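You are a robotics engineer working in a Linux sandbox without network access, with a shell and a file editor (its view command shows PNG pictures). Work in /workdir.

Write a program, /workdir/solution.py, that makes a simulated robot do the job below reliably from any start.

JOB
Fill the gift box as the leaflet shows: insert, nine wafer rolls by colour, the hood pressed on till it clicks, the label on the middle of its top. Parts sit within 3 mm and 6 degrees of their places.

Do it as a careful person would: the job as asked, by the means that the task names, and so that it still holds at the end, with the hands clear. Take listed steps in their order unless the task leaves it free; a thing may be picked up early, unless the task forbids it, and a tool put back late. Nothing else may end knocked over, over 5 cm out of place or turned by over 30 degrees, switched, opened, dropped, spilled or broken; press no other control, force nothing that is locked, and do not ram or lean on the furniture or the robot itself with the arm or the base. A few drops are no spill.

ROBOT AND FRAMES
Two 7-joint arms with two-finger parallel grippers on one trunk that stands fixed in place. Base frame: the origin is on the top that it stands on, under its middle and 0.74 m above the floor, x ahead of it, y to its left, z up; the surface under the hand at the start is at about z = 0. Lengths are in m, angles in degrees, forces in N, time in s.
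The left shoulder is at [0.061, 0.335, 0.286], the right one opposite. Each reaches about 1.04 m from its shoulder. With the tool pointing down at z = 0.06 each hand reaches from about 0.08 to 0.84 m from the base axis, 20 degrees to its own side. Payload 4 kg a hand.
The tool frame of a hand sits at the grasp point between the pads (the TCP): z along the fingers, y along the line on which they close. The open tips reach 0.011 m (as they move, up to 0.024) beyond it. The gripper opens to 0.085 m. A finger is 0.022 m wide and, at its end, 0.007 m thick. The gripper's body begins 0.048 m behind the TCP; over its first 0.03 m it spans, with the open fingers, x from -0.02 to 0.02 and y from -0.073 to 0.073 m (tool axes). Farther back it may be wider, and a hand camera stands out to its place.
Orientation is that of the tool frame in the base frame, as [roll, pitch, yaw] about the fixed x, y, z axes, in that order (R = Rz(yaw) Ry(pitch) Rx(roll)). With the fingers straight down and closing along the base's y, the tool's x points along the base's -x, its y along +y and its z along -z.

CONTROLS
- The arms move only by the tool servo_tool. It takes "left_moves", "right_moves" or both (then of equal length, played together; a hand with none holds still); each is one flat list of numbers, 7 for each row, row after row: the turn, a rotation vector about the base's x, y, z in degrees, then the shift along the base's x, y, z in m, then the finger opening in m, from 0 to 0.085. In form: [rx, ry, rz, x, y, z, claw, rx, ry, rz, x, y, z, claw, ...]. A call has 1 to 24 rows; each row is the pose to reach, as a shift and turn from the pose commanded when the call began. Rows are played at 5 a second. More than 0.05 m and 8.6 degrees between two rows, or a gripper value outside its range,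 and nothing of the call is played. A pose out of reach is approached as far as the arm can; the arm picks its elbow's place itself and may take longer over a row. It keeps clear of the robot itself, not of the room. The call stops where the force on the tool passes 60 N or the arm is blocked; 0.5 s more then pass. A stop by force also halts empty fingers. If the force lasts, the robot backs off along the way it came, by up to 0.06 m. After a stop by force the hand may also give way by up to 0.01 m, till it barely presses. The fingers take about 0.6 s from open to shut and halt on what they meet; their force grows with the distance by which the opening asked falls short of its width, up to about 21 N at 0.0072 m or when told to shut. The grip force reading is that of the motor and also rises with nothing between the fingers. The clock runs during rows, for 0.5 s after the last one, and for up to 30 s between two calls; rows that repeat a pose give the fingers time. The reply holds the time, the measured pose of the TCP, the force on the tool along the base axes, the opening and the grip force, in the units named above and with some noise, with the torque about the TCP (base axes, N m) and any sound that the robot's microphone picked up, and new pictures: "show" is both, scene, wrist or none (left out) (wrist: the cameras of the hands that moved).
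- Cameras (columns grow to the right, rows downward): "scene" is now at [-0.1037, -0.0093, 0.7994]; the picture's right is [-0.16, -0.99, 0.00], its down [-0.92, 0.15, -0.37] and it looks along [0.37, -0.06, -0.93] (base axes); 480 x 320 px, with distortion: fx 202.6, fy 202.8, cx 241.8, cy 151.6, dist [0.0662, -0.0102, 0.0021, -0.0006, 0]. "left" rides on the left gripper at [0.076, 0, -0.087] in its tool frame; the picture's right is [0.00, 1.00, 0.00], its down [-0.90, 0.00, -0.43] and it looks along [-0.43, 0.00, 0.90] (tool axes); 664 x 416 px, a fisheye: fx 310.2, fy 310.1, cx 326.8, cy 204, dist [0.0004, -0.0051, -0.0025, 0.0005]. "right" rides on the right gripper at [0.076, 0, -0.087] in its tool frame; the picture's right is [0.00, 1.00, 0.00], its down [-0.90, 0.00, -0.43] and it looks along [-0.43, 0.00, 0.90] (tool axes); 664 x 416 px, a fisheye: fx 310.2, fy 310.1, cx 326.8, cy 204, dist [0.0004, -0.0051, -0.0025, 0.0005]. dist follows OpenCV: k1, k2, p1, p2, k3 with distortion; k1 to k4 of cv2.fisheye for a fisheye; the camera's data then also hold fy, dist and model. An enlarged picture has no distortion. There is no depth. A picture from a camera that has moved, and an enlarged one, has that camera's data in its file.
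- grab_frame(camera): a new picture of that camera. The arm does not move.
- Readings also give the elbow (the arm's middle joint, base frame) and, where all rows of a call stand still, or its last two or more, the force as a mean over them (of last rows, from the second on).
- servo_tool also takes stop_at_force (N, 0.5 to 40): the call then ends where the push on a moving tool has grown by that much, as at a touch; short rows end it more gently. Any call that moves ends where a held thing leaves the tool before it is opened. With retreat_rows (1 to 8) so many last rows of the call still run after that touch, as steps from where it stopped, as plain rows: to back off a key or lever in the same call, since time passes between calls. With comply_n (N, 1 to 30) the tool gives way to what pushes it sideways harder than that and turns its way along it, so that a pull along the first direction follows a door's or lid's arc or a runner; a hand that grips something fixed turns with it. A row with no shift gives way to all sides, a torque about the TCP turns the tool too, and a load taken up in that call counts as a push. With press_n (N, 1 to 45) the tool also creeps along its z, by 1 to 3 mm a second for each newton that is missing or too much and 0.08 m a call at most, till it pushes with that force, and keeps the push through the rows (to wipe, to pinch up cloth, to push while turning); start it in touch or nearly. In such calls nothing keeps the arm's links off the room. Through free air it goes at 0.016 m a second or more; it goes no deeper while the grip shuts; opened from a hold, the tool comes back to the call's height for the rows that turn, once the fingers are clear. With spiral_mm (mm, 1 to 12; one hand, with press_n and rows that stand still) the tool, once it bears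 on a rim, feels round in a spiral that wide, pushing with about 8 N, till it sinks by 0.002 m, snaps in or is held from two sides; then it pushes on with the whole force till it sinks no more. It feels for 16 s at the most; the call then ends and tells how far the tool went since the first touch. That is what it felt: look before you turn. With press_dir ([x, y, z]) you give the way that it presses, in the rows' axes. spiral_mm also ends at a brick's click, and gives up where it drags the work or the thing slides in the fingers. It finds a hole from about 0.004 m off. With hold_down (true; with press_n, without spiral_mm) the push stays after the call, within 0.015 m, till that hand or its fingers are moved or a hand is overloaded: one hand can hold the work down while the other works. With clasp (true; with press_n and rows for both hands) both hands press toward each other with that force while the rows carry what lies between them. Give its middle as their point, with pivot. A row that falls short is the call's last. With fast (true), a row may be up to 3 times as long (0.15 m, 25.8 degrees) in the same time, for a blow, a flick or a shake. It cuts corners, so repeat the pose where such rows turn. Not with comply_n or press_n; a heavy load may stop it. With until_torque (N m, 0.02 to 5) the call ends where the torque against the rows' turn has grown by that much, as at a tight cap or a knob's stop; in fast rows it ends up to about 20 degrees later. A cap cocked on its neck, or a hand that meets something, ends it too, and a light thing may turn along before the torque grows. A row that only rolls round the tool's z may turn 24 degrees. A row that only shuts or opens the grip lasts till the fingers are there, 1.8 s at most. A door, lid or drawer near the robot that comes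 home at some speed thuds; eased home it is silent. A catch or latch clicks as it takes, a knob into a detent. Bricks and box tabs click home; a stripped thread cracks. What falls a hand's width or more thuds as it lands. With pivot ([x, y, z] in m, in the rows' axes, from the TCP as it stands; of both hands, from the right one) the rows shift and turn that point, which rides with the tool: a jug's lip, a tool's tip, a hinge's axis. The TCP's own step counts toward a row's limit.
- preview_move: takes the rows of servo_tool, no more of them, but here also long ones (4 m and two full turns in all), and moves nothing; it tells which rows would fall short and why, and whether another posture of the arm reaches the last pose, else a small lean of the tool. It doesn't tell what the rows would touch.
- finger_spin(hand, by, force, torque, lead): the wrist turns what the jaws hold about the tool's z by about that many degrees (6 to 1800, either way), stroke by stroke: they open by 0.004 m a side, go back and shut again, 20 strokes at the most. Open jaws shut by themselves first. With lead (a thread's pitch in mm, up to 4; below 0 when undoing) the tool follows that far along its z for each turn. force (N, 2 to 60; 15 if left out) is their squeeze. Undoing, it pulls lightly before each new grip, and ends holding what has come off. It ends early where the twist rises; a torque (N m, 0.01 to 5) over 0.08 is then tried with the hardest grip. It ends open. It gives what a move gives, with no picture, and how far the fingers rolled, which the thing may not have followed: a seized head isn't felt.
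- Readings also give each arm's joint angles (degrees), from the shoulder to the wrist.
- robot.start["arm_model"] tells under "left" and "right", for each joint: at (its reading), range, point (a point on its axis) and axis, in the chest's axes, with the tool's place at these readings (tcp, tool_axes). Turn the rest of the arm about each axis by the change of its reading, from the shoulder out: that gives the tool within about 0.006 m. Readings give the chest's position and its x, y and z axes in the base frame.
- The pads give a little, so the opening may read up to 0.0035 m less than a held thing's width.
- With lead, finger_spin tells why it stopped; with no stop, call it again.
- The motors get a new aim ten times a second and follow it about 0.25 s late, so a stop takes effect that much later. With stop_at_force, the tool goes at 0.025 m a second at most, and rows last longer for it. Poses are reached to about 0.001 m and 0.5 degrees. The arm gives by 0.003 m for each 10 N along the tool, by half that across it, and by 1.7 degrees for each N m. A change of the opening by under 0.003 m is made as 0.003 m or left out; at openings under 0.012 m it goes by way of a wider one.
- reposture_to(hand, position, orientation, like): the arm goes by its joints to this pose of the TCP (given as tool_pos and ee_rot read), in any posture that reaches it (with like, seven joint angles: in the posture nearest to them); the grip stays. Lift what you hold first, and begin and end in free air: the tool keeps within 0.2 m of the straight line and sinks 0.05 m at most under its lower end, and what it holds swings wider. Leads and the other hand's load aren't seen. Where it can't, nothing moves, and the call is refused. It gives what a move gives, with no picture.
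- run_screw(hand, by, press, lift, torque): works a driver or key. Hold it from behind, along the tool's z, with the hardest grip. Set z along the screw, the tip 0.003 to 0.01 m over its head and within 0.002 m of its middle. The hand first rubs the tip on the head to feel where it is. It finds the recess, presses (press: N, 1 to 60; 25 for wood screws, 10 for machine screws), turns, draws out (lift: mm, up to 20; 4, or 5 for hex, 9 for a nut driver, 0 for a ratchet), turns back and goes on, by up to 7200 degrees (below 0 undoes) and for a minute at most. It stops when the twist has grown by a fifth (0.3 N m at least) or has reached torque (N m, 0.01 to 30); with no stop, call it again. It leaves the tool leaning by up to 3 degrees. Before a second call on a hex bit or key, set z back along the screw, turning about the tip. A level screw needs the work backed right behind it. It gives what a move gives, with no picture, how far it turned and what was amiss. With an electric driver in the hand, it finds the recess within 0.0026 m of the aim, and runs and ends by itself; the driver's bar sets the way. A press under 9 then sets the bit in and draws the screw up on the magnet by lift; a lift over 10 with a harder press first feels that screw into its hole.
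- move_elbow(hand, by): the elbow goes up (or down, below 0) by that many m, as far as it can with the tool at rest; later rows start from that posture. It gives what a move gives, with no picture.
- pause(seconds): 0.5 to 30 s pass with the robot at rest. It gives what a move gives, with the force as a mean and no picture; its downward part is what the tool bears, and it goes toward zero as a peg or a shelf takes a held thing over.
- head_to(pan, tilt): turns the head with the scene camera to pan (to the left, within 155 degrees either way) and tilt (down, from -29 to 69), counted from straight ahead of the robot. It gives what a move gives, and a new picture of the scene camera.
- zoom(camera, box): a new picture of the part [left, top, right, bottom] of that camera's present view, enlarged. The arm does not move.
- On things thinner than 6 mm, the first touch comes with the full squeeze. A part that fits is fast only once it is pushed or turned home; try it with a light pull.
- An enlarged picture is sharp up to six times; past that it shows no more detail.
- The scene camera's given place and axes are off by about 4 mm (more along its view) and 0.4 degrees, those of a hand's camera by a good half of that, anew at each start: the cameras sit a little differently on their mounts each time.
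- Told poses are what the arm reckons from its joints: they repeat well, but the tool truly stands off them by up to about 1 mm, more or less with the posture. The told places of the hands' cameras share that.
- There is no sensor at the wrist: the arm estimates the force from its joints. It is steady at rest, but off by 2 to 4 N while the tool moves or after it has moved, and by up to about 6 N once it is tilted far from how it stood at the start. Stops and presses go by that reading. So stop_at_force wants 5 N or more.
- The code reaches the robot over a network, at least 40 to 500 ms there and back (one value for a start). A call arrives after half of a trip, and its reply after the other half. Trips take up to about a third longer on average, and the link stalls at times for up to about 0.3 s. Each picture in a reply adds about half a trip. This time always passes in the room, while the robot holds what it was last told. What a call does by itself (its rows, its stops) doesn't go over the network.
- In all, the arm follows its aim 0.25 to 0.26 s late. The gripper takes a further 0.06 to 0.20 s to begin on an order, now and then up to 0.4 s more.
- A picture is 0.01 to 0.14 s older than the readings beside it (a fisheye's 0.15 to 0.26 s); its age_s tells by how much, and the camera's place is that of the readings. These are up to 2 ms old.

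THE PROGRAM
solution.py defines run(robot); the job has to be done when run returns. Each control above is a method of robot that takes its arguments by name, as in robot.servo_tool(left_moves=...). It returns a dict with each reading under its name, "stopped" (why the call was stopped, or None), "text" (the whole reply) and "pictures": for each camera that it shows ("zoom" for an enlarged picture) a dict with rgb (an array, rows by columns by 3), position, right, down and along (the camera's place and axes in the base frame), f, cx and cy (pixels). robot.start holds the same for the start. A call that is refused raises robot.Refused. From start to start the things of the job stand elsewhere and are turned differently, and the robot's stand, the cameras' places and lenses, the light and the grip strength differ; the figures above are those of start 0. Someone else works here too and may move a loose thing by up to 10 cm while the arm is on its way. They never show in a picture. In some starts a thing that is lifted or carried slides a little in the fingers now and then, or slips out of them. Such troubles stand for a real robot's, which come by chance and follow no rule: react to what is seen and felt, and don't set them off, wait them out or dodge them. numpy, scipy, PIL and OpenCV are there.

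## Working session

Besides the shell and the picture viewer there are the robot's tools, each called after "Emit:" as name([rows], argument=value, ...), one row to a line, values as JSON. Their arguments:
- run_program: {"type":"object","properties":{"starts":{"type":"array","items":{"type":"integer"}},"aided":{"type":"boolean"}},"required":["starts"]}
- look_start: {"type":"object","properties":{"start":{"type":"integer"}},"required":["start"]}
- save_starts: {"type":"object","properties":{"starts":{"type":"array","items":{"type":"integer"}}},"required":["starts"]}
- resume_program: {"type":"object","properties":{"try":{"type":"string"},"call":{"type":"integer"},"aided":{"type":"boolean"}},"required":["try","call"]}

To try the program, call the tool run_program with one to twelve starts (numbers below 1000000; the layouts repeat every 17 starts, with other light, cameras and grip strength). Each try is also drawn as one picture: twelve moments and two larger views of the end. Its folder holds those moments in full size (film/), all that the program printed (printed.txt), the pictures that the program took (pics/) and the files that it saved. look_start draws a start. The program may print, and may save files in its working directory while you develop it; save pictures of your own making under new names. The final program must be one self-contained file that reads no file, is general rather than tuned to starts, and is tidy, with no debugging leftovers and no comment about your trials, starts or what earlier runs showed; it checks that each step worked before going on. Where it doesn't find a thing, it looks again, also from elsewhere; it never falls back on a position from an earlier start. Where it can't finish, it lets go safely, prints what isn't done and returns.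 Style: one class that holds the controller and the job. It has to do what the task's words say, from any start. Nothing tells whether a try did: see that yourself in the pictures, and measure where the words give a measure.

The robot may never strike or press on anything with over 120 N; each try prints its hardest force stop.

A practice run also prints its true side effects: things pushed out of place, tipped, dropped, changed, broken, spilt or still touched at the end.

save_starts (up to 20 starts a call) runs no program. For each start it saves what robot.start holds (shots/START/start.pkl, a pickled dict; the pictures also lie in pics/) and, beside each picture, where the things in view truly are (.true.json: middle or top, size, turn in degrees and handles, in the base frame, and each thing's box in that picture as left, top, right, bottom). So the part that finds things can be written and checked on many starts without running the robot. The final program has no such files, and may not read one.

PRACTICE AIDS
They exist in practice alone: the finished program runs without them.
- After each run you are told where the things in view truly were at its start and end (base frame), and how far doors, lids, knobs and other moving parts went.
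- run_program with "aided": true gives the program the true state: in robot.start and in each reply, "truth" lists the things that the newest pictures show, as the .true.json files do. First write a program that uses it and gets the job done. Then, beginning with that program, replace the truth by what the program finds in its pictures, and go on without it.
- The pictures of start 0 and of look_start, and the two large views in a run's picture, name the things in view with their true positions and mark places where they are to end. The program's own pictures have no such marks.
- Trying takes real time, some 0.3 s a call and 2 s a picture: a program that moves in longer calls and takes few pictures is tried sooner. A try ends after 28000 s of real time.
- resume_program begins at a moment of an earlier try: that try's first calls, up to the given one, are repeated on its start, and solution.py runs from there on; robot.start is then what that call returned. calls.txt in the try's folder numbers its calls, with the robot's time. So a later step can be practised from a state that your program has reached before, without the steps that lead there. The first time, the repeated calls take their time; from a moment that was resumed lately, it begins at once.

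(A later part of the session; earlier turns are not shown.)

```bash
cd /workdir && sed -n 330,819p dev/parts/d_job.py
```

```text
                break
        else:
            raise RuntimeError('the insert does not go into the base')
        self.release(hand, SIZE['insert'][1] + 0.012)
        self.glide(hand, raised(self.tool(hand), 0.09), step=0.02)
        self.grip(hand, OPEN)
        shot = self.look(hand, self.corners('base', self.at['base'], 0.02))
        pose, share = self.fit_insert(shot, self.seat('insert', turn), (0.003, 0.003, 0.003, 2, 2, 2))
        self.hide_solid(shot, self.corners('insert', pose, 0.0007))
        self.at['base'] = self.fit([shot], 'base', self.at['base'], (0.002, 0.002, 0, 0, 0, 1), 0.003)[0]
        distance, angle = apart(pose, self.seat('insert', turn))
        if share < 0.65 or distance > 0.003 or angle > 3:
            raise RuntimeError('the insert does not sit in the base')
        self.at['insert'] = frame((*pose[:2, 3], SEAT['insert']), yaw_of(pose))

    def place_hood(self):
        hand, turn = self.fetch_part('hood')
        self.clicked = False
        for _ in range(3):
            self.aim_part(hand, turn)
            if self.feel(hand, raised(self.seat('hood', turn), 0.032), step=0.005) \
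                    and self.see_part(hand) and self.lower_part(hand, turn):
                break
        else:
            raise RuntimeError('the hood does not go over the base')
        self.release(hand, SIZE['hood'][1] + 0.014)
        self.at['hood'] = self.seat('hood', turn)

    def hood_top(self, heading=0):
        return self.at['hood'] @ frame((0, 0, SIZE['hood'][2]), heading)

    def hover(self):
        """Bring a shut hand over the hood's middle and measure the box. Returns the hand and its hold there."""
        for _ in range(3):
            top, choices = self.hood_top(), []
            for hand, lean, yaw in product(HANDS, (0, 8, -8, 15, -15), range(0, 360, 45)):
                hold = self.pinch(np.eye(4), yaw, lean, 0)
                distance, angle = apart(top @ hold, self.tool(hand))
                effort = self.effort(hand, top @ hold, 0, ('hood', 'filling'), self.parked(OTHER[hand]), 0.07)
                choices.append((effort + abs(lean) + 50 * distance + 0.03 * angle, hand, hold))
            _, hand, hold = min(choices, key=lambda choice: choice[0])
            self.park(OTHER[hand])
            self.go(hand, raised(top @ hold, 0.07), 0)
            shot = self.look(hand, self.corners('base', self.at['base'], 0.01))
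            if 'label' in self.done:
                self.hide_solid(shot, carry(top, self.balls('label')[:, :3] * 1.4))
            if self.measure_box(hand, shot):
                return hand, hold
        raise RuntimeError('the box does not stay in its place')

    def press_hood(self):
        hand, hold = self.hover()
        spot = self.hood_top() @ hold
        self.glide(hand, raised(spot, 0.018), step=0.01)
        self.move(hand, spot, step=0.002, stop_at_force=5)
        if self.tool(hand)[2, 3] > spot[2, 3] + 0.004:
            raise RuntimeError('the hood stands too high')
        for force, step in ((18, 0.0015), (28, 0.0016), (38, 0.002), (40, 0.004)):
            self.move(hand, raised(spot, -0.0009 * force), step=step, stop_at_force=force)
            self.move(hand, raised(spot, 0.004), step=0.005)
            if self.clicked:
                return
        raise RuntimeError('the hood did not click')

    # ------------------------------------------------------------------ rolls

    def plan_roll(self, colour):
        """Choose a roll of this colour, a hole for it, the hand, and the hand's poses on the roll."""
        best = (500, None)
        slot = next((slot for slot, kind in enumerate(self.stock) if kind == colour), None)
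        if slot is None:
            raise RuntimeError(f'no {colour} roll is left in the rack')
        top = frame(carry(self.at['rack'], (*SLOTS[slot], ROLL_TOP)))
        holes = [index for index in FILLING[colour] if index not in self.filled]
        for hand, lean in product(('right', 'left'), (0, 8, -8, 14, 20, 25, 30)):
            cost = abs(lean) + 60 * (hand == 'left')
            if cost > best[0]:
                continue
            rival = self.parked(OTHER[hand])
            hold = self.pinch(frame((0.005 * np.tan(np.radians(lean)), 0, -0.014 + 0.0001 * abs(lean))), 0, lean, 0)
            picks = [(self.effort(hand, top @ frame(yaw=yaw) @ hold, 0.03, ('stock',), rival), yaw) for yaw in range(0, 360, 15)]
            for index, turn in product(holes, (90, -90)):
                inward = turn * HOLES[index][1] > 0
                goal = self.hole(index) @ frame((0, 0, 0.058), turn)
                total = cost + self.effort(hand, goal @ hold, 0.02, ('filling',), rival) + inward * (6 + abs(lean))
                if total < best[0]:
                    wrist = self.posture(hand, goal @ hold, 0.02, ('filling',), rival)[1][6]
                    for effort, yaw in picks:
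                        if total + effort < best[0]:
                            swing = min(abs(q[6] - wrist) for q in self.inverse(hand, top @ frame(yaw=yaw) @ hold))
                            if total + effort + 0.02 * swing < best[0]:
                                best = (total + effort + 0.02 * swing, (hand, slot, yaw, hold, index, turn))
        if best[1] is None:
            raise RuntimeError(f'no hand can bring a {colour} roll to its hole')
        return best[1]

    def see_roll_top(self, hand, colour, place, reach):
        """The pose of the top of a standing roll near a place."""
        shot = self.look(hand, place + np.array(list(product((-0.03, 0.03), (-0.03, 0.03), (0,)))))
        top, score = self.search([shot], colour, frame(place), reach, [0])
        ahead = self.tool(hand)[:3, 0] * (1, 1, 0)
        guesses = [shifted(top, by * ahead) for by in (0, -0.002, 0.002, -0.0035)]
        top, share = self.best_fit(shot, 'roll top', guesses, (0.003, 0.003, 0, 0, 0, 0), 0.0015)
        if score + share < 0.8 or self.colour_under(shot, top[:3, 3]) != colour:
            raise RuntimeError(f'the {colour} roll does not stand where it should')
        return top

    def roll_slide(self, hand):
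        """How far the held roll has slid up in the fingers, as it does when it can't follow the hand."""
        top, slides = frame(self.held_pose(hand)[:3, 3]), np.arange(-20, 12.1, 0.5) * 0.001
        shot = self.look(hand, carry(top, self.balls(self.held[hand].name)[:4, :3]))
        return slides[self.scan(shot, 'roll top', np.array([raised(top, slide) for slide in slides])).argmax()]

    def fetch_roll(self, hand, colour, slot, yaw, hold):
        """Draw a roll out of the rack, with the lightest grip that holds it."""
        top = frame(carry(self.at['rack'], (*SLOTS[slot], ROLL_TOP)), yaw)
        self.park(OTHER[hand])
        self.go(hand, raised(top @ hold, 0.04), 0.03)
        for claw in ROLL_GRIPS:
            top = self.see_roll_top(hand, colour, top[:3, 3], 0.014) @ frame(yaw=yaw)
            self.glide(hand, raised(top @ hold, 0.025), top @ hold, step=0.01)
            self.grip(hand, claw)
            self.take(hand, colour, top)
            self.move(hand, raised(top @ hold, 0.016), step=0.008)
            if self.roll_slide(hand) > -0.008:
                self.stock[slot] = None
                return self.glide(hand, raised(top @ hold, 0.035), step=0.01, rest=0)
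            self.release(hand, 0.03)
            self.glide(hand, raised(top @ hold, 0.04), step=0.01)
        self.shunned += [(hand, top @ frame(yaw=turn) @ hold) for turn in range(0, 360, 15) if abs(turn % 180 - 90) > 30]
        raise RuntimeError(f'the {colour} roll does not come out of the rack')

    def place_roll(self, colour):
        if not any(self.held.values()):
            hand, slot, yaw, hold, index, turn = self.plan_roll(colour)
            self.errand = hand, index, turn
            self.fetch_roll(hand, colour, slot, yaw, hold)
        hand, index, turn = self.errand
        self.sink_roll(hand, index, turn)
        self.release(hand, 0.021)
        for _ in range(2):
            self.glide(hand, raised(self.tool(hand), 0.045), step=0.015)
            with suppress(RuntimeError):
                self.see_roll_top(hand, colour, raised(self.hole(index), ROLL_SHOWS)[:3, 3], 0.005)
                return self.filled.add(index)
        raise RuntimeError(f'the {colour} roll does not stand in its hole')

    def see_roll(self, hand, index):
        """Measure the held roll and the box in one picture. Returns whether the box has stayed."""
        colour, pose = self.held[hand].name, self.held_pose(hand)
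        shot = self.look(hand, np.r_[carry(self.hole(index), list(product((-0.05, 0.05), (-0.03, 0.03), (0,)))),
                                     carry(pose, list(product((-0.012, 0.012), (0,), (0.005,))))])
        if not self.fit_held(hand, shot):
            raise RuntimeError('the roll is not in the hand as it should be')
        self.hide(shot, moved(self.held_pose(hand), self.balls(colour)))
        return self.measure_box(hand, shot)

    def sink_roll(self, hand, index, turn):
        """Bring the held roll into its hole.

        A picture tells well on which line of sight the roll's foot lies but not how far along it, so the
        foot passes the hole's mouth along that line.
        """
        def foot_at(height, slant=False):
            upright = self.tool_for(hand, self.hole(index) @ frame((0, 0, ROLL_LENGTH), turn))
            sight = self.hole(index)[:3, 3] - (upright @ self.mount[hand] @ self.trim[hand])[:3, 3]
            return shifted(upright, height * sight / sight[2]) if slant else raised(upright, height)

        for _ in range(4):
            self.go(hand, self.aloft(hand, foot_at(0), self.claw[hand]))
            if not self.see_roll(hand, index):
                continue
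            self.glide(hand, foot_at(0.075), foot_at(0.015), step=0.02)
            if not self.see_roll(hand, index):
                continue
            self.glide(hand, foot_at(0.005, True), step=0.006)
            stopped = self.move(hand, foot_at(-0.002, True), foot_at(-0.008), step=0.0015, stop_at_force=6)
            if not stopped and abs(self.roll_slide(hand)) < 0.004:
                self.move(hand, foot_at(ROLL_SHOWS - ROLL_LENGTH + 0.004), step=0.003, stop_at_force=6)
                return
        raise RuntimeError('the roll does not go into its hole')

    def place_rolls(self, colour):
        if not any(self.held.values()):
            self.view_from_above('right', 'rack', 0.19)
            self.measure('right', 'rack')
        while set(FILLING[colour]) - self.filled:
            self.place_roll(colour)

    # ------------------------------------------------------------------ label

    def label_hold(self, flip):
        """The tool's pose that pinches the label's edge, in the label's frame, whose x runs along the fingers."""
        return self.pinch(frame((-0.011, 0, 0), pitch=-90), flip, 0, 0)

    def label_bent(self, block):
        """The pose of the label on this block, with its overhang bent up to the angle at which it is laid."""
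        fold = frame((-LABEL_FOLD, 0, 0.0005), pitch=LABEL_TILT)
        return block @ frame(LABEL_ON_BLOCK, 90) @ fold @ frame((LABEL_FOLD, 0, 0))

    def drawn_back(self, pose, by):
        """The tool's pose moved level, against the way that the fingers point."""
        way = pose[:3, 2] * (1, 1, 0)
        return shifted(pose, -by * way / norm(way))

    def label_goal(self, heading, tilt):
        """The held label's pose, with x along the fingers, from which it is laid.

        Its far edge rests a little beyond its place, since pinning that edge bends the label and draws it back.
        """
        return self.hood_top(heading) @ frame((-0.0039, 0, 0.0112), pitch=tilt) @ frame((LABEL_FOLD, 0, 0))

    def plan_laying(self, hand, inside):
        """Choose the heading and tilt at which the hand lays the label, and the other hand's pose that pins it."""
        presser, touch, options, best = OTHER[hand], ('hood', 'filling'), [], (400, None)
        for heading, tilt in product(range(0, 360, 15), (LABEL_TILT, LABEL_TILT + 10)):
            pose = self.label_goal(heading, tilt) @ inv(inside)
            cost = max(self.effort(hand, self.drawn_back(pose, by), 0.006, touch, self.parked(presser), 0.05)
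                       for by in (0, 0.04))
            askew = abs(heading % 180 - 90)
            options.append((cost + 2 * (tilt - LABEL_TILT) + 0.2 * askew + 12 * (askew > 0), heading, tilt, pose))
        for cost, heading, tilt, pose in sorted(options, key=lambda option: option[0]):
            if cost < best[0]:
                rival = self.arm_balls(hand, self.posture(hand, pose, 0.006, touch, self.parked(presser))[1], 0.006)
                for turn in (0, 15, -15, 30, -30, 45, -45, 60, -60, 90, -90, 180):
                    total = cost + 0.2 * abs(turn)
                    if total < best[0]:
                        pin = self.pinch(frame((0.02, 0, 0)), 180 + turn, 0, 0)
                        total += self.effort(presser, self.hood_top(heading) @ pin, 0, touch, rival)
                        best = min(best, (total, (heading, tilt, pin)), key=lambda choice: choice[0])
        return best

    def slide_way(self, start, end):
        """Poses that slide a held block just above the table from start to end, and turn it at the end."""
        return [raised(pose, 0.004) for pose in (start, frame(end[:3, 3], yaw_of(start)), end)]

    def slide_cost(self, hand, hold, spot):
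        """The cost of the tightest place on the block's way to a spot."""
        way = self.slide_way(self.at['block'], spot)
        things = [box for name, box in self.obstacles().items() if name not in ('table', 'block')]
        poses = [blend(a, b, share) for a, b in zip(way, way[1:]) for share in (0.2, 0.4, 0.6, 0.8, 1)]
        room = [min(clearance(moved(pose, self.balls('block')), *box) for box in things) for pose in way[:1] + poses]
        if min(room) < min(0.003, room[0] - 0.0002):
            return np.inf
        rival = self.parked(OTHER[hand])
        costs, joints = zip(*[self.posture(hand, pose @ hold, SIZE['block'][0], ('block',), rival) for pose in poses])
        return max(costs) if max(costs) < 400 and abs(np.diff(joints, axis=0)).max() < 60 else np.inf

    def peeling_cost(self, hand, flip, spot, rival):
        """The cost of pinching the label beside the other arm, and how far to draw it back before lifting it."""
        bent = self.label_bent(spot)
        grasp, label = bent @ self.label_hold(flip), moved(bent, self.balls('label'))
        for back in (0.07, 0.095, 0.12):
            shift = self.drawn_back(grasp, back) @ inv(grasp)
            swept = np.concatenate([moved(raised(shift, up), label) for up in np.arange(0.02, 0.13, 0.02)])
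            if between(swept, rival) > 0.01:
                way = [raised(self.drawn_back(grasp, by), up) for by, up in product((0, back), (0, 0.02))]
                way += [self.aloft(hand, way[2], 0.016), grasp @ frame(yaw=18), grasp @ frame(yaw=-18)]
                return max(self.posture(hand, pose, 0.016, ('block',), rival)[0] for pose in way), back
        return np.inf, None

    def plan_peeling(self):
        """Choose the hand that holds the block, its hold, the spot where it offers the label, and the pinch."""
        home, width, best = self.at['block'], SIZE['block'][0], (400, None)
        spots = sorted(((300 * np.hypot(x, y) + 0.15 * abs(turn), frame(home[:3, 3] + (x, y, 0), yaw_of(home) + turn))
                        for x, y, turn in product((0, -0.03, -0.06), np.arange(-5, 6) * 0.03, range(-120, 121, 20))),
                       key=lambda spot: spot[0])
        for holder in HANDS:
            hand, holds = OTHER[holder], []
            for yaw, lean, back in product((-90, 90), (0, 10, -10, 20, -20), (-0.014, -0.004, 0.006)):
                hold = self.pinch(frame((0, back, 0.02)), yaw, lean, width)
                effort = self.effort(holder, home @ hold, OPEN, ('block',), self.parked(hand))
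                holds.append((abs(lean) + 600 * (back + 0.014) + effort, hold))
            holds.sort(key=lambda hold: hold[0])
            for flip in (90, -90):
                laying = self.plan_laying(hand, inv(self.label_hold(flip)))[0]
                for moving, spot in spots:
                    cost, grasp = laying + moving, self.label_bent(spot) @ self.label_hold(flip)
                    if cost + holds[0][0] > best[0] or cost + holds[0][0] + self.effort(
                            hand, grasp, 0.016, ('block',), self.parked(holder), 0.08) > best[0]:
                        continue
                    for holding, hold in holds[:12]:
                        effort, joints = self.posture(holder, spot @ hold, width, ('block',), self.parked(hand))
                        if cost + holding + effort < best[0]:
                            peeling, back = self.peeling_cost(hand, flip, spot, self.arm_balls(holder, joints, width))
                            if cost + holding + effort + peeling < best[0]:
                                total = cost + holding + peeling + self.slide_cost(holder, hold, spot)
                                best = min(best, (total, (holder, hold, spot, flip, back)), key=lambda choice: choice[0])
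        if best[1] is None:
            raise RuntimeError('the hands find no way to peel the label off')
        return best[1]

    def slide_block(self, hand, way):
        """Slide the held block along a way, and set it on the table."""
        self.glide(hand, *[self.tool_for(hand, pose) for pose in way + [raised(way[-1], -0.004)]], step=0.012)

    def return_block(self, hand):
        """Slide the held block back to where it first stood, and leave it."""
        home, now = self.homes['block'], self.held_pose(hand)
        self.park(OTHER[hand])
        self.slide_block(hand, self.slide_way(home, frame(now[:3, 3] * (1, 1, 0), yaw_of(now)))[::-1])
        self.at['block'] = home
        self.release(hand, OPEN)
        self.rise(hand)

    def peel(self, hand, grasp):
        """Rock the pinched label till it comes off its liner, which a straight pull does not achieve.

        While it sticks, each tilt pries the fingers apart. It is kept lifted, so that it can't stick again.
        """
        for angle, side in product((6, 8, 11, 14, 17, 20, 24, 30), (1, -1, 1, -1)):
            rocked = raised(grasp, 0.0022 + 0.00015 * angle) @ frame(yaw=side * angle)
            if self.move(hand, rocked, rest=3):
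                break
            self.aim[hand] = rocked[:3, 3]
            if self.reading[hand + '_finger_gap'] < 0.0009:
                return self.glide(hand, raised(rocked, 0.004), raised(grasp, 0.016), step=0.004)
        raise RuntimeError('the label does not come off')

    def fetch_label(self):
        """Peel the label off while the other hand holds its block. Returns the hand that has the label."""
        holder = min(HANDS, key=lambda hand: apart(self.tool(hand), self.at['block'])[0])
        self.view_from_above(holder, 'block')
        self.measure(holder, 'block')
        for _ in range(5):
            holder, hold, spot, flip, back = self.plan_peeling()
            if self.pick(holder, 'block', hold, SIZE['block'][0], 0.008):
                break
        else:
            raise RuntimeError('the block does not stay in its place')
        hand, pinch = OTHER[holder], self.label_hold(flip)
        self.slide_block(holder, self.slide_way(self.held_pose(holder), spot))
        self.go(hand, self.aloft(hand, self.drawn_back(self.label_bent(spot) @ pinch, back), 0.016), 0.016)
        label = self.find_label(hand, spot @ frame(LABEL_ON_BLOCK), 0.012)[0]
        grasp = self.label_bent(label @ inv(frame(LABEL_ON_BLOCK))) @ pinch
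        self.glide(hand, self.drawn_back(grasp, back), self.drawn_back(grasp, 0.03), step=0.015)
        try:
            if self.move(hand, grasp, step=0.005, stop_at_force=10):
                raise RuntimeError('the fingers met something on the way to the label')
            self.grip(hand, 0)
            self.peel(hand, grasp)
        except RuntimeError:
            self.move(hand, self.tool(hand), claw=0.012, rest=4)
            self.move(hand, self.drawn_back(grasp, back), step=0.005)
            raise
        self.take(hand, 'label', raised(self.tool(hand) @ inv(pinch), -LABEL_DROOP))
        self.held[hand].home, self.peeled = self.label_bent(self.homes['block']), True
        self.glide(hand, raised(self.drawn_back(grasp, back), 0.02), step=0.01, rest=0)
        self.return_block(holder)
        return hand

    def find_label(self, hand, guess, reach, around=np.zeros((0, 3))):
        """Measure the label in the plane of a pose near it. The picture also takes in these points."""
        other = OTHER[hand]
        shot = self.look(hand, np.r_[around, carry(guess, self.balls('label')[:, :3] * 2)])
        self.hide(shot, moved(self.tool(other), self.hand_balls(self.claw[other]) + (0, 0, 0, 0.003)))
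        pose, score = self.search([shot], 'label', guess, reach, [0])
        pose, share = self.best_fit(shot, 'label', [pose, guess], (0.002, 0.002, 0, 0, 0, 0), 0.0025)
        if max(score, 0.1) + share < 0.75:
            raise RuntimeError('the label is not where it should be')
        return pose, shot

    def see_label(self, presser, guess, reach):
        """Measure the label near a pose, and the box, in one picture. Also tells whether the box has stayed."""
        pose, shot = self.find_label(presser, guess, reach, self.corners('base', self.at['base'], 0.01))
        self.hide_solid(shot, carry(pose, self.balls('label')[:, :3] * 1.25))
        return pose, self.measure_box(presser, shot)

    def label_offset(self, presser, hold):
        """How far the laid label is off the middle of the hood; seen from higher up if glare hides it."""
        for height, reach in ((0.065, 0.012), (0.13, 0.03)):
            self.glide(presser, raised(self.hood_top() @ hold, height), step=0.02)
            with suppress(RuntimeError):
                return apart(self.see_label(presser, self.hood_top(), reach)[0], self.hood_top())[0]
        raise RuntimeError('the label is not on the hood')

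    def aim_label(self, hand):
        """Hold the label just over the hood. Returns its heading, and the other hand's pose that pins it.

        The two arms' readings differ a little, so the label is steered by what the pinning hand sees.
        """
        presser = OTHER[hand]
        for _ in range(3):
            self.park(presser)
            plan = self.plan_laying(hand, self.held[hand].inside)[1]
            if plan is None:
                raise RuntimeError('the hands cannot meet over the hood')
            heading, tilt, pin = plan
            self.go(hand, self.aloft(hand, self.tool_for(hand, self.label_goal(heading, tilt)), 0))
            self.go(presser, raised(self.hood_top(heading) @ pin, 0.12), 0)
            for reach, height in ((0.015, 0.004 + 0.0005 * (tilt - LABEL_TILT)), (0.005, 0)):
                label, stayed = self.see_label(presser, self.held_pose(hand), reach)
                if not stayed:
                    break
                self.take(hand, 'label', label)
                self.glide(hand, self.tool_for(hand, raised(self.label_goal(heading, tilt), height)), step=0.008)
                self.glide(presser, raised(self.hood_top(heading) @ pin, 0.06), step=0.02)
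            else:
                return heading, pin
        raise RuntimeError('the box does not stay in its place')

    def place_label(self):
        """Lay the label on the hood: its glue holds it to the lower finger, so the other hand pins it down."""
        hand = next((hand for hand in HANDS if self.held[hand]), None) or self.fetch_label()
        presser = OTHER[hand]
        heading, pin = self.aim_label(hand)
        self.glide(presser, raised(self.hood_top(heading) @ pin, 0.008), step=0.01)
        self.move(presser, rest=9, press_n=10, hold_down=True, press_dir=[0, 0, -1])
        self.move(hand, raised(self.tool(hand), 0.003), claw=0.007, rest=3)
        self.move(hand, self.drawn_back(self.tool(hand), 0.014), step=0.002, rest=0)
        self.move(hand, raised(self.drawn_back(self.tool(hand), 0.026), 0.004), step=0.005, rest=0)
        self.move(presser, raised(self.tool(presser), 0.035), step=0.005)
        self.grip(hand, 0)
        if self.label_offset(presser, frame(yaw=heading) @ pin) > 0.012:
            raise RuntimeError('the label has stayed on the finger')
        self.release(hand, 0.007)

    def press_label(self):
        """Press the label down all over."""
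        hand, hold = self.hover()
        for spot in ((0, 0, 0), *arc((0, 0, 0), 0.014, 0, 270, 4)[0]):
            self.glide(hand, raised(self.hood_top() @ frame(spot) @ hold, 0.003), step=0.01)
            self.move(hand, rest=8, press_n=10, press_dir=[0, 0, -1])
            self.move(hand, raised(self.tool(hand), 0.015), step=0.005, rest=1)

    def check_label(self):
        off = self.label_offset(*self.hover())
        if off > 0.003:
            raise RuntimeError(f'the label lies {off * 1000:.1f} mm off the middle of the hood')

    # ------------------------------------------------------------------ the job

    def unfold(self):
        """Lift both hands and bring the elbows up."""
        for hand in HANDS:
            pose = self.tool(hand)
            out = pose[:2, 3] - self.arm[hand].shoulder[:2]
            pose[:3, 3] = *(pose[:2, 3] - out * max(0, 1 - 0.4 / norm(out))), 0.38
            self.move(hand, raised(self.tool(hand), max(0, 0.33 - self.tool(hand)[2, 3])), pose, rest=0)
            if abs(self.joints(hand)[2]) > 20:
                self.call('move_elbow', hand=hand, by=0.25)

    def let_go(self, keep=()):
        """Put down what the hands still hold, but for the things to keep, and lift them clear."""
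        names = {hand: self.held[hand].name if self.holds(hand) else None for hand in HANDS}
        for hand in sorted(HANDS, key=lambda hand: names[hand] == 'block'):
            if names[hand] == 'block':
                self.return_block(hand)
            elif names[hand] not in (None, *keep):
                self.put_down(hand)
            elif not names[hand] and (self.held[hand] or self.claw[hand] < 0.02):
                self.release(hand, min(self.claw[hand] + 0.012, OPEN))
            self.rise(hand)

    def attempt(self, step, *arguments):
        """Do a step, beginning anew with a look around each time it goes wrong. Returns whether it is done."""
        for tries in range(5):
            try:
                if tries or not self.at:
                    self.let_go(keep=('label', *FILLING))
                    self.survey()
                step(*arguments)
                return True
            except (RuntimeError, self.robot.Refused) as trouble:
                print(f'Trouble: {trouble}.')
        return False

    def run(self):
        steps = {'left camera': (self.calibrate, 'left'), 'right camera': (self.calibrate, 'right'),
                 'insert': (self.place_insert,),
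                 **{colour + ' rolls': (self.place_rolls, colour) for colour in FILLING},
                 'hood': (self.place_hood,), 'pressing the hood': (self.press_hood,),
                 'label': (self.place_label,), 'pressing the label': (self.press_label,),
                 'label on the middle': (self.check_label,)}
        self.unfold()
        for name, step in steps.items():
            if not self.attempt(*step):
                break
            self.done.append(name)
        with suppress(RuntimeError, self.robot.Refused):
            self.let_go()
        for hand in HANDS:
            with suppress(RuntimeError, self.robot.Refused):
                self.park(hand)
        undone = [name for name in steps if name not in self.done]
        print('Not done: ' + ', '.join(undone) if undone else 'The gift box is filled, shut and labelled.')


def run(robot):
    GiftBox(robot).run()
```

```bash
cd /workdir && cat dev/parts/a_head.py && cat dev/parts/b_motion.py
```

```text
"""Fill the wafer gift box: insert, nine rolls, hood, label.

The head camera finds the things, and each hand's own camera measures them again from close by.
Poses are 4 x 4 matrices in the base frame; a thing's origin is the middle of its underside.
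"""
from contextlib import suppress
from itertools import product
from types import SimpleNamespace

import cv2
import numpy as np
from numpy.linalg import inv, norm
from scipy.ndimage import gaussian_filter1d
from scipy.optimize import least_squares
from scipy.spatial.distance import cdist
from scipy.spatial.transform import Rotation

HANDS = ('left', 'right')
OTHER = {'left': 'right', 'right': 'left'}

# The parts: length, width and height.
SIZE = {'base': (0.173, 0.060, 0.020), 'insert': (0.160, 0.0472, 0.030), 'hood': (0.173, 0.060, 0.086),
        'rack': (0.160, 0.150, 0.030), 'block': (0.070, 0.060, 0.046), 'leaflet': (0.420, 0.190, 0.265)}
SEAT = {'insert': 0.004, 'hood': 0.010}          # heights at which these rest on the base
ROLL_RADIUS, ROLL_BORE, ROLL_LENGTH, ROLL_TOP = 0.0072, 0.0041, 0.085, 0.090
HOLE_RADIUS, LABEL_RADIUS = 0.0088, 0.024
HOLES = np.array([(0.016 * (i - 4), 0.0118 if i % 2 else -0.0118) for i in range(9)])
SLOTS = np.array(list(product((-0.052, 0, 0.052), (-0.05, 0, 0.05))))
LABEL_ON_BLOCK = (0, -0.025, 0.0463)

# The leaflet's steps 3 to 5: the holes, counted along the insert, that each colour goes into.
FILLING = {'pink': (0, 3, 5, 8), 'chocolate': (2, 6), 'green': (1, 4, 7)}

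# How a part goes onto the base: its leading end's shift along the base and height over its seat, and its tilt.
DIP = {'insert': ((-0.003, 0.021, 3.5), (-0.003, 0.011, 3.5), (0.0025, 0.011, 3.5), (0.0015, 0.011, 0), (0.0015, 0.0008, 0)),
       'hood': ((0.003, 0.016, 3.5), (0.003, 0.005, 3.5), (-0.003, 0.005, 3.5), (-0.0021, 0.005, 0), (-0.0021, 0.002, 0))}

ROLL_SHOWS = 0.0555                              # a seated roll stands so high above the insert
ROLL_GRIPS = (0.0144, 0.0142)                    # openings to try on a roll, which a harder grip dents
SQUEEZE = 0.003                                  # the opening asked lies so far under a part's width
LABEL_TILT = 20                                  # the fingers hold the label at this angle to the level
LABEL_FOLD = 0.008                               # it bends so far from its middle
LABEL_DROOP = 0.0024                             # and hangs about so far under the fingers' plane
SURE = {'base': 0.55, 'insert': 0.5, 'hood': 0.35, 'rack': 0.6, 'block': 0.55}   # least scores of a find

OPEN = 0.085
DOWN = np.diag([-1.0, 1.0, -1.0, 1.0])           # fingers down, closing along y, the camera toward -x
FINGERS = 72                                     # so many of a hand's balls stand for its fingers
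CEILING = 0.10                                   # nothing on the table but the leaflet is higher
PARK = {'left': ((0.27, 0.51, 0.35), 220), 'right': ((0.32, -0.34, 0.35), 180)}

# Weights on a picture's three tones (red, yellow, light).
WARM, LIGHT, BLUE = np.array([1, 1, 0]), np.array([0, 0, 1]), np.array([-1 / 3, -2 / 3, 1])
HUE = {'pink': np.array([1, -0.3, 0]), 'chocolate': np.array([1.5, -0.4, 0]), 'green': np.array([-0.7, 0.7, 0])}


def frame(position=(0, 0, 0), yaw=0.0, pitch=0.0, roll=0.0):
    pose = np.eye(4)
    pose[:3, :3] = Rotation.from_euler('xyz', [roll, pitch, yaw], degrees=True).as_matrix()
    pose[:3, 3] = position
    return pose


def twist(six):
    """The pose with this shift and rotation vector (radians)."""
    pose = np.eye(4)
    pose[:3, :3] = cv2.Rodrigues(np.array(six[3:], float))[0]
    pose[:3, 3] = six[:3]
    return pose


def carry(pose, points):
    return np.asarray(points, float) @ pose[:3, :3].T + pose[:3, 3]


def shifted(pose, by):
    return twist([*by, 0, 0, 0]) @ pose


def raised(pose, by):
    return shifted(pose, (0, 0, by))


def yaw_of(pose):
    return np.degrees(np.arctan2(pose[1, 0], pose[0, 0]))


def apart(a, b):
    """Distance (m) and angle (degrees) between two poses."""
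    cosine = (np.trace(a[:3, :3].T @ b[:3, :3]) - 1) / 2
    return norm(a[:3, 3] - b[:3, 3]), np.degrees(np.arccos(np.clip(cosine, -1, 1)))


def blend(a, b, share):
    """The pose part of the way from a to b."""
    turn = cv2.Rodrigues(b[:3, :3] @ a[:3, :3].T)[0].ravel()
    pose = twist([0, 0, 0, *(share * turn)]) @ a
    pose[:3, 3] = a[:3, 3] + share * (b[:3, 3] - a[:3, 3])
    return pose


def chain(start, end, radius, count):
    """A row of balls (x, y, z, radius)."""
    share = np.arange(count)[:, None] / (count - 1)
    return np.array([*start, radius]) * (1 - share) + np.array([*end, radius]) * share


def moved(pose, balls):
    return np.c_[carry(pose, balls[:, :3]), balls[:, 3]]


def clearance(balls, pose, half):
    """The least distance between these balls and a box with this middle and these half sizes."""
    beyond = abs((balls[:, :3] - pose[:3, 3]) @ pose[:3, :3]) - half
    return (norm(np.maximum(beyond, 0), axis=1) + np.minimum(beyond.max(1), 0) - balls[:, 3]).min()


def between(balls, others):
    """The least distance between two sets of balls."""
    return (cdist(balls[:, :3], others[:, :3]) - balls[:, 3:] - others[:, 3]).min()


def ramp(values, low, high):
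    return np.clip((values - low) / (high - low), 0, 1)


def arc(centre, radius, start=0.0, end=345.0, count=24):
    """Points and tangents of a level arc."""
    angle = np.radians(np.linspace(start, end, count))
    x, y = np.cos(angle), np.sin(angle)
    return np.c_[x, y, 0 * x] * radius + centre, np.c_[-y, x, 0 * x] * np.sign(end - start)


def line(start, end, count):
    """Points and tangents of a straight edge."""
    way = np.subtract(end, start, dtype=float)
    return np.linspace(start, end, count), np.tile(way / norm(way), (count, 1))


def sides(length, width, profile, eye, sense=1):
    """The four outermost (sense -1: innermost) edges, seen from eye, of sides through (inset, height)."""
    profile, edges = np.array(profile), []
    for out, half, run in (((1, 0), length, width), ((0, 1), width, length),
                           ((-1, 0), length, width), ((0, -1), width, length)):
        reach = half / 2 - profile[:, 0]
        best = np.argmax(sense * (reach - eye[:2] @ out) / (eye[2] - profile[:, 1]))
        middle = np.array([*np.multiply(out, reach[best]), profile[best, 1]])
        way = np.array([-out[1], out[0], 0]) * sense * (run / 2 - 0.005)
        edges.append(line(middle - way, middle + way, int(8 + 130 * run)))
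    return edges


class GiftBox:
    """The controller and the job. A step that can't go on raises RuntimeError."""

    def __init__(self, robot):
        self.robot = robot
        self.reading = dict(robot.start)
        self.lens = dict(robot.start['pictures'])
        self.mount = {hand: inv(self.tool(hand)) @ self.camera_pose(self.lens[hand]) for hand in HANDS}
        self.trim = {camera: np.eye(4) for camera in self.lens}
        self.table_tone = {}
        self.arm = {hand: self.straighten(robot.start['arm_model'][hand]) for hand in HANDS}
        self.claw = {hand: min(self.reading[hand + '_finger_gap'], OPEN) for hand in HANDS}
        self.aim = {hand: self.tool(hand)[:3, 3] for hand in HANDS}
        self.load = {hand: np.zeros((0, 4)) for hand in HANDS}
        self.held = dict.fromkeys(HANDS)
        self.clicked = self.peeled = False
        self.at = {}
        self.homes = {}
        self.shunned = []
        self.calibrated = set()
        self.done = []
        self.filled = set()
        self.stock = []
        self.errand = None

    # ------------------------------------------------------------------ the arms' geometry

    def tool(self, hand):
        roll, pitch, yaw = self.reading[hand + '_ee_rot']
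        return frame(self.reading[hand + '_tool_pos'], yaw, pitch, roll)

    def joints(self, hand):
        return np.array(self.reading[hand + '_joint angles'], float)

    def straighten(self, model):
        """The arm's points, axes and tool with every joint at zero, when it stands straight up."""
        points = np.array([*model['point'], model['tcp']]) + self.reading['chest position']
        axes, tool = np.array(model['axis'], float), np.array(model['tool_axes']).T
        axes /= norm(axes, axis=1, keepdims=True)
        for i in range(6, -1, -1):
            turn = cv2.Rodrigues(-np.radians(model['at'][i]) * axes[i])[0]
            points[i + 1:] = (points[i + 1:] - points[i]) @ turn.T + points[i]
            axes[i + 1:], tool = axes[i + 1:] @ turn.T, turn @ tool
        return SimpleNamespace(points=points, axes=axes, tool=Rotation.from_matrix(tool).as_matrix(),
                               limits=np.array(model['range']), shoulder=np.r_[points[0, :2], points[1, 2]])

    def forward(self, hand, joints):
        """The elbow's place and the tool's pose at these joint angles."""
        arm = self.arm[hand]
        points, tool = arm.points.copy(), np.eye(4)
        tool[:3, :3] = arm.tool
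        for i in range(6, -1, -1):
            turn = cv2.Rodrigues(np.radians(joints[i]) * arm.axes[i])[0]
            points[i + 1:] = (points[i + 1:] - points[i]) @ turn.T + points[i]
            tool[:3, :3] = turn @ tool[:3, :3]
        tool[:3, 3] = points[7]
        return points[3], tool

    def inverse(self, hand, pose):
        """Joint angles for a pose, with the elbow straight above the line from shoulder to wrist."""
        arm = self.arm[hand]
        upper, fore, wrist = np.diff(arm.points[1::2, 2])
        aside = arm.points[5, 1] - arm.points[0, 1]
        x, y, z = pose[:3, 3] - wrist * pose[:3, 2] - arm.shoulder
        out = np.sqrt(max(x * x + y * y - aside * aside, 1e-9))
        cosine = (out * out + z * z - upper * upper - fore * fore) / (2 * upper * fore)
        if abs(cosine) > 0.96 or out < 0.06:
            return []
        swing, bend = np.arctan2(y, x) - np.arctan2(aside, out), np.arccos(cosine)
        lean = np.arctan2(out, z) - np.arctan2(fore * np.sin(bend), upper + fore * cosine)
        rest = frame(yaw=np.degrees(swing), pitch=np.degrees(lean + bend))[:3, :3].T @ pose[:3, :3] @ arm.tool.T
        a, b, c = np.arctan2(rest[1, 2], rest[0, 2]), np.arccos(np.clip(rest[2, 2], -1, 1)), np.arctan2(rest[2, 1], -rest[2, 0])
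        answers = [(np.degrees([swing, lean, 0, bend, *twists]) * np.round(arm.axes.sum(1)) + 180) % 360 - 180
                   for twists in ((a, b, c), (a + np.pi, -b, c + np.pi))]
        margin = np.array([20, 5, 0, 3, 10, 4, 4])
        return [q for q in answers if (q > arm.limits[:, 0] + margin).all() and (q < arm.limits[:, 1] - margin).all()]

    def tip(self, claw):
        """How far the finger tips reach beyond the TCP at this opening."""
        return np.interp(claw, (0.016, 0.047, 0.06, OPEN), (0.024, 0.0213, 0.019, 0.011))

    def pinch(self, place, yaw, lean, claw):
        """The tool pose with the finger tips at a place, the wrist leaning toward the camera's side."""
        return place @ frame(yaw=yaw, pitch=-lean) @ DOWN @ frame((0, 0, -self.tip(claw)))

    def hand_balls(self, claw):
        """Balls that cover the hand in the tool frame: first the fingers, then links, body, camera and wrist."""
        tip, half = self.tip(claw), claw / 2
        knuckle = np.array([np.interp(claw, (0, 0.047, OPEN), (0.0555, 0.0615, 0.062)), -0.064 - 0.28 * claw])
        fingers, links = [], []
        for side in (-1, 1):
            for x in (-1, 0, 1):
                fingers += [chain((0.007 * x, side * (half + 0.004), tip - 0.003), (0.007 * x, side * (half + 0.004), tip - 0.036), 0.0042, 7),
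                            chain((0.004 * x, side * (half + 0.008), tip - 0.012), (0.004 * x, side * (half + 0.008), tip - 0.045), 0.006, 5)]
            for x in (-0.008, 0.008):
                joint = (x, side * (half + 0.026), tip - 0.049)
                links += [chain(joint, (x, side * knuckle[0], knuckle[1]), 0.0075, 6),
                          chain((1.4 * x, side * (half + 0.009), tip - 0.045), (1.4 * x, side * 0.013, -0.08), 0.008, 5)]
        body = [(0, 0, -0.075, 0.03), (0, 0, -0.1, 0.042), (0, 0, -0.13, 0.042), (0.076, 0, -0.098, 0.021),
                (0.05, 0, -0.113, 0.015), (-0.042, 0, -0.102, 0.027), (0.052, -0.025, -0.153, 0.026), (0.052, 0.025, -0.153, 0.026)]
        return np.concatenate(fingers + links + [body, chain((0, 0, -0.17), (0, 0, -0.31), 0.047, 4)])

    def arm_balls(self, hand, joints, claw):
        """Balls that cover the load, the hand and the arm, in that order."""
        elbow, tool = self.forward(hand, joints)
        shoulder = self.arm[hand].shoulder
        return np.r_[moved(tool, np.r_[self.load[hand], self.hand_balls(claw)]),
                     chain(carry(tool, (0, 0, -0.31)), elbow, 0.05, 6),
                     chain(elbow, 0.6 * shoulder + 0.4 * elbow, 0.055, 5)]

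    def obstacles(self):
        """Boxes to keep clear of: the pose of each one's middle, and its half sizes."""
        boxes = {'table': (frame((0, 0, -1)), (3, 3, 1)), 'mast': (frame((-0.02, 0, 0)), (0.06, 0.035, 0.9))}
        for hand, yaw in product(HANDS, (0, 45, 90, 135)):
            boxes[hand, yaw] = (frame(self.arm[hand].shoulder * (1, 1, 0), yaw), (0.061, 0.0253, 0.33))
        for name in ('base', 'insert', 'hood', 'rack', 'block'):
            if name in self.at:
                boxes[name] = (self.at[name], np.multiply(SIZE[name], (0.5, 0.5, 1)))
        if any(self.stock):
            boxes['stock'] = (self.at['rack'], (0.061, 0.061, ROLL_TOP))
        if self.filled:
            boxes['filling'] = (self.at['base'], (0.075, 0.023, ROLL_TOP))
        if 'leaflet' in self.at:
            slope = self.at['leaflet'] @ frame((0, -0.095, 0), roll=-22) @ frame((0, 0.04, 0))
            boxes['leaflet'] = (slope, (0.215, 0.04, 0.3))
            boxes['shelf'] = (self.at['leaflet'] @ frame((0, 0.35, 1.2)), (2, 0.48, 0.48))
        else:
            boxes['leaflet'] = (frame((0.9, 0, 0)), (0.5, 1, SIZE['leaflet'][2]))
        # The room's side wall isn't measured, so the arms stay near the things and their own stands.
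        edge = min([-0.49] + [pose[1, 3] - 0.3 for name, pose in self.at.items() if name == 'rack'])
        boxes['wall'] = (frame((0, edge - 1, 0)), (3, 1, 3))
        return boxes

    def gaps(self, hand, joints, claw, touch=(), rival=None):
        """The arm's distance from each obstacle and from the other arm. Fingers and load may touch some."""
        balls, near = self.arm_balls(hand, joints, claw), len(self.load[hand]) + FINGERS
        gaps = [clearance(balls[near:] if name in touch else balls, *box) for name, box in self.obstacles().items()]
        other = OTHER[hand]
        rival = self.arm_balls(other, self.joints(other), self.claw[other]) if rival is None else rival
        return np.array(gaps + [between(balls, rival[len(self.load[other])::2])])

    def posture(self, hand, pose, claw, touch=(), rival=None):
        """The best joint angles for a pose, after a cost that grows as reach and room get tight."""
        best = (np.inf, None)
        for joints in self.inverse(hand, pose):
            gaps = self.gaps(hand, joints, claw, touch, rival)
            cost = 40 * (ramp(gaps, 0.04, 0) ** 2).sum() + 1000 * (gaps < 0.002).sum() + 0.04 * abs(joints[4]) \
                + 0.5 * max(0, 25 - abs(joints[5])) + 0.5 * max(0, 45 - joints[3]) + 0.5 * max(0, joints[3] - 136) \
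                + 0.3 * max(0, abs(joints[6]) - 160)
            if cost < best[0]:
                best = (cost, joints)
        return best

    def aloft(self, hand, pose, claw):
        """The pose, raised till hand and load pass over everything on the table."""
        balls = moved(pose, np.r_[self.load[hand], self.hand_balls(claw)])
        return raised(pose, max(0, CEILING + 0.025 - (balls[:, 2] - balls[:, 3]).min()))

    def effort(self, hand, pose, claw, touch=(), rival=None, rise=0.12):
        """The cost of working at a pose that is approached from straight above."""
        cost, joints = self.posture(hand, pose, claw, touch, rival)
        if joints is None:
            return np.inf
        above = [q for q in self.inverse(hand, raised(pose, rise)) if abs(q - joints).max() < 70]
        failed = sum(side == hand and norm((pose - other)[:2, 3]) < 0.025 and apart(pose, other)[1] < 12
                     for side, other in self.shunned)
        return cost + 60 * failed + (0 if above else np.inf)

    # ------------------------------------------------------------------ moving

    def call(self, control, **arguments):
        reply = getattr(self.robot, control)(**arguments)
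        self.reading.update(reply)
        self.clicked |= any(text.startswith('heard') and ('snap' in text or 'click' in text)
                            for text in reply['text'].splitlines())
        return reply

    def commanded(self, hand):
        """The pose from which the robot counts the next rows."""
        pose = self.tool(hand)
        pose[:3, 3] = self.aim[hand]
        return pose

    def move(self, hand, *poses, claw=None, step=0.035, rest=2, **options):
        """Take the tool through poses in straight lines. Returns why it stopped short, or None."""
        self.claw[hand] = self.claw[hand] if claw is None else claw
        path = [self.commanded(hand)]
        for pose in poses:
            distance, angle = apart(path[-1], pose)
            count = int(max(distance / step, angle / 7)) + 1
            path += [blend(path[-1], pose, (i + 1) / count) for i in range(count)]
        path += [path[-1]] * rest
        for first in range(0, len(path) - 1, 24):
            start, rows = path[first], []
            for pose in path[first + 1:first + 25]:
                rows += [*Rotation.from_matrix(pose[:3, :3] @ start[:3, :3].T).as_rotvec(degrees=True),
                         *(pose[:3, 3] - start[:3, 3]), self.claw[hand]]
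            reply = self.call('servo_tool', **{hand + '_moves': [float(v) for v in rows]}, **options)
            if reply['stopped']:
                break
        astray = reply['stopped'] or 'press_n' in options or apart(path[-1], self.tool(hand))[0] > 0.0012
        self.aim[hand] = (self.tool(hand) if astray else path[-1])[:3, 3]
        return reply['stopped']

    def glide(self, hand, *poses, **options):
        """A move through free air, which has to arrive."""
        stopped = self.move(hand, *poses, **options)
        if stopped or (poses and apart(self.tool(hand), poses[-1])[0] > 0.006):
            raise RuntimeError(f'the {hand} hand did not get through: {stopped or "out of reach"}')

    def grip(self, hand, claw):
        return self.move(hand, claw=claw, rest=5)

    def rise(self, hand):
        high = self.aloft(hand, self.tool(hand), self.claw[hand])
        if apart(high, self.tool(hand))[0] > 0.004:
            self.glide(hand, high, step=0.025, rest=0)

    def swing(self, hand, pose, joints, splits=2):
        """Go by the joints to a pose: in halves if the robot refuses the whole way, and at last by the servo."""
        angles = Rotation.from_matrix(pose[:3, :3]).as_euler('xyz', degrees=True)
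        try:
            reply = self.call('reposture_to', hand=hand, position=pose[:3, 3].tolist(),
                              orientation=angles.tolist(), like=joints.tolist())
        except self.robot.Refused:
            if not splits:
                way = np.linspace(self.joints(hand), joints, 6)[1:-1]
                return self.glide(hand, *[self.forward(hand, stage)[1] for stage in way], pose)
            halfway = (self.joints(hand) + joints) / 2
            self.swing(hand, self.forward(hand, halfway)[1], halfway, splits - 1)
            return self.swing(hand, pose, joints, splits - 1)
        self.aim[hand] = (self.tool(hand) if reply['stopped'] else pose)[:3, 3]
        if reply['stopped']:
            raise RuntimeError(f'the {hand} arm was stopped: {reply["stopped"]}')

    def headroom(self, hand, route, least):
        """The least room on a way through these joint angles; what is near at its start may stay so."""
        room, grace = np.inf, np.maximum(0.02 - self.gaps(hand, route[0], self.claw[hand]), 0)
        for start, end in zip(route, route[1:]):
            for joints in np.linspace(start, end, int(abs(end - start).max() / 8) + 3)[1:]:
                balls = self.arm_balls(hand, joints, self.claw[hand])
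                room = min(room, (self.gaps(hand, joints, self.claw[hand]) + grace).min(),
                           (balls[:, 2] - balls[:, 3]).min() - CEILING + 0.01)
                if room < least:
                    return room
        return room

    def routes(self, hand, pose, like):
        """Ways to a pose as lists of stops (pose, joint angles): the direct one first, then detours."""
        def stop_at(place, near):
            answers = self.inverse(hand, place)
            return (place, min(answers, key=lambda q: abs(q - near).sum())) if answers else None

        here, now, goal = self.tool(hand), self.joints(hand), stop_at(pose, like)
        if goal is None:
            raise RuntimeError(f'the {hand} arm does not reach')
        yield [goal]
        for by in (0.05, 0.12, 0.22):
            yield [stop_at(raised(here, by), now), stop_at(raised(pose, by), like), goal]
        for share, turn in product((0.5, 0.2, 0.8), (0, 90, -90)):
            middle = now + share * (goal[1] - now)
            middle[1:] = 0, 0, 85, 0, 90, np.clip(middle[6] + turn, -170, 170)
            yield [(self.forward(hand, middle)[1], middle), goal]
        chance = np.random.default_rng(0)
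        for _ in range(200):
            middle = now + chance.uniform(0, 1, 7) * (goal[1] - now) + chance.normal(0, (25, 15, 0, 15, 10, 10, 0))
            place = self.forward(hand, middle)[1]
            if place[2, 3] < 0.55:
                yield [stop_at(place, middle), goal]

    def travel(self, hand, pose, like):
        """Go by the joints to a pose high over the table, by a detour where the direct way is tight."""
        best = (0, None)
        for route in filter(all, self.routes(hand, pose, like)):
            room = self.headroom(hand, [self.joints(hand)] + [joints for _, joints in route], best[0] + 0.003)
            if room > best[0] + 0.003:
                best = (room, route)
            if best[0] > 0.015:
                break
        if best[1] is None:
            raise RuntimeError(f'the {hand} arm has no free way')
        for place, joints in best[1]:
            self.swing(hand, place, joints)

    def go(self, hand, pose, claw=None, touch=()):
        """Up, over and down to a pose. One that the hand does not get to is shunned in later plans."""
        claw = self.claw[hand] if claw is None else claw
        joints = self.posture(hand, pose, claw, touch)[1]
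        self.shunned.append((hand, pose))
        if joints is None:
            raise RuntimeError(f'the {hand} arm does not reach')
        self.rise(hand)
        if abs(claw - self.claw[hand]) > 0.003:
            self.move(hand, claw=claw, rest=1)
        self.travel(hand, self.aloft(hand, pose, claw), joints)
        self.glide(hand, pose, step=0.025)
        self.shunned.pop()

    def parked(self, hand):
        """Balls that cover the arm in its parking place."""
        return self.arm_balls(hand, self.inverse(hand, frame(*PARK[hand]) @ DOWN)[0], OPEN)

    def park(self, hand):
        pose = frame(*PARK[hand]) @ DOWN
        if apart(self.tool(hand), pose)[0] > 0.02:
            self.go(hand, pose)
```

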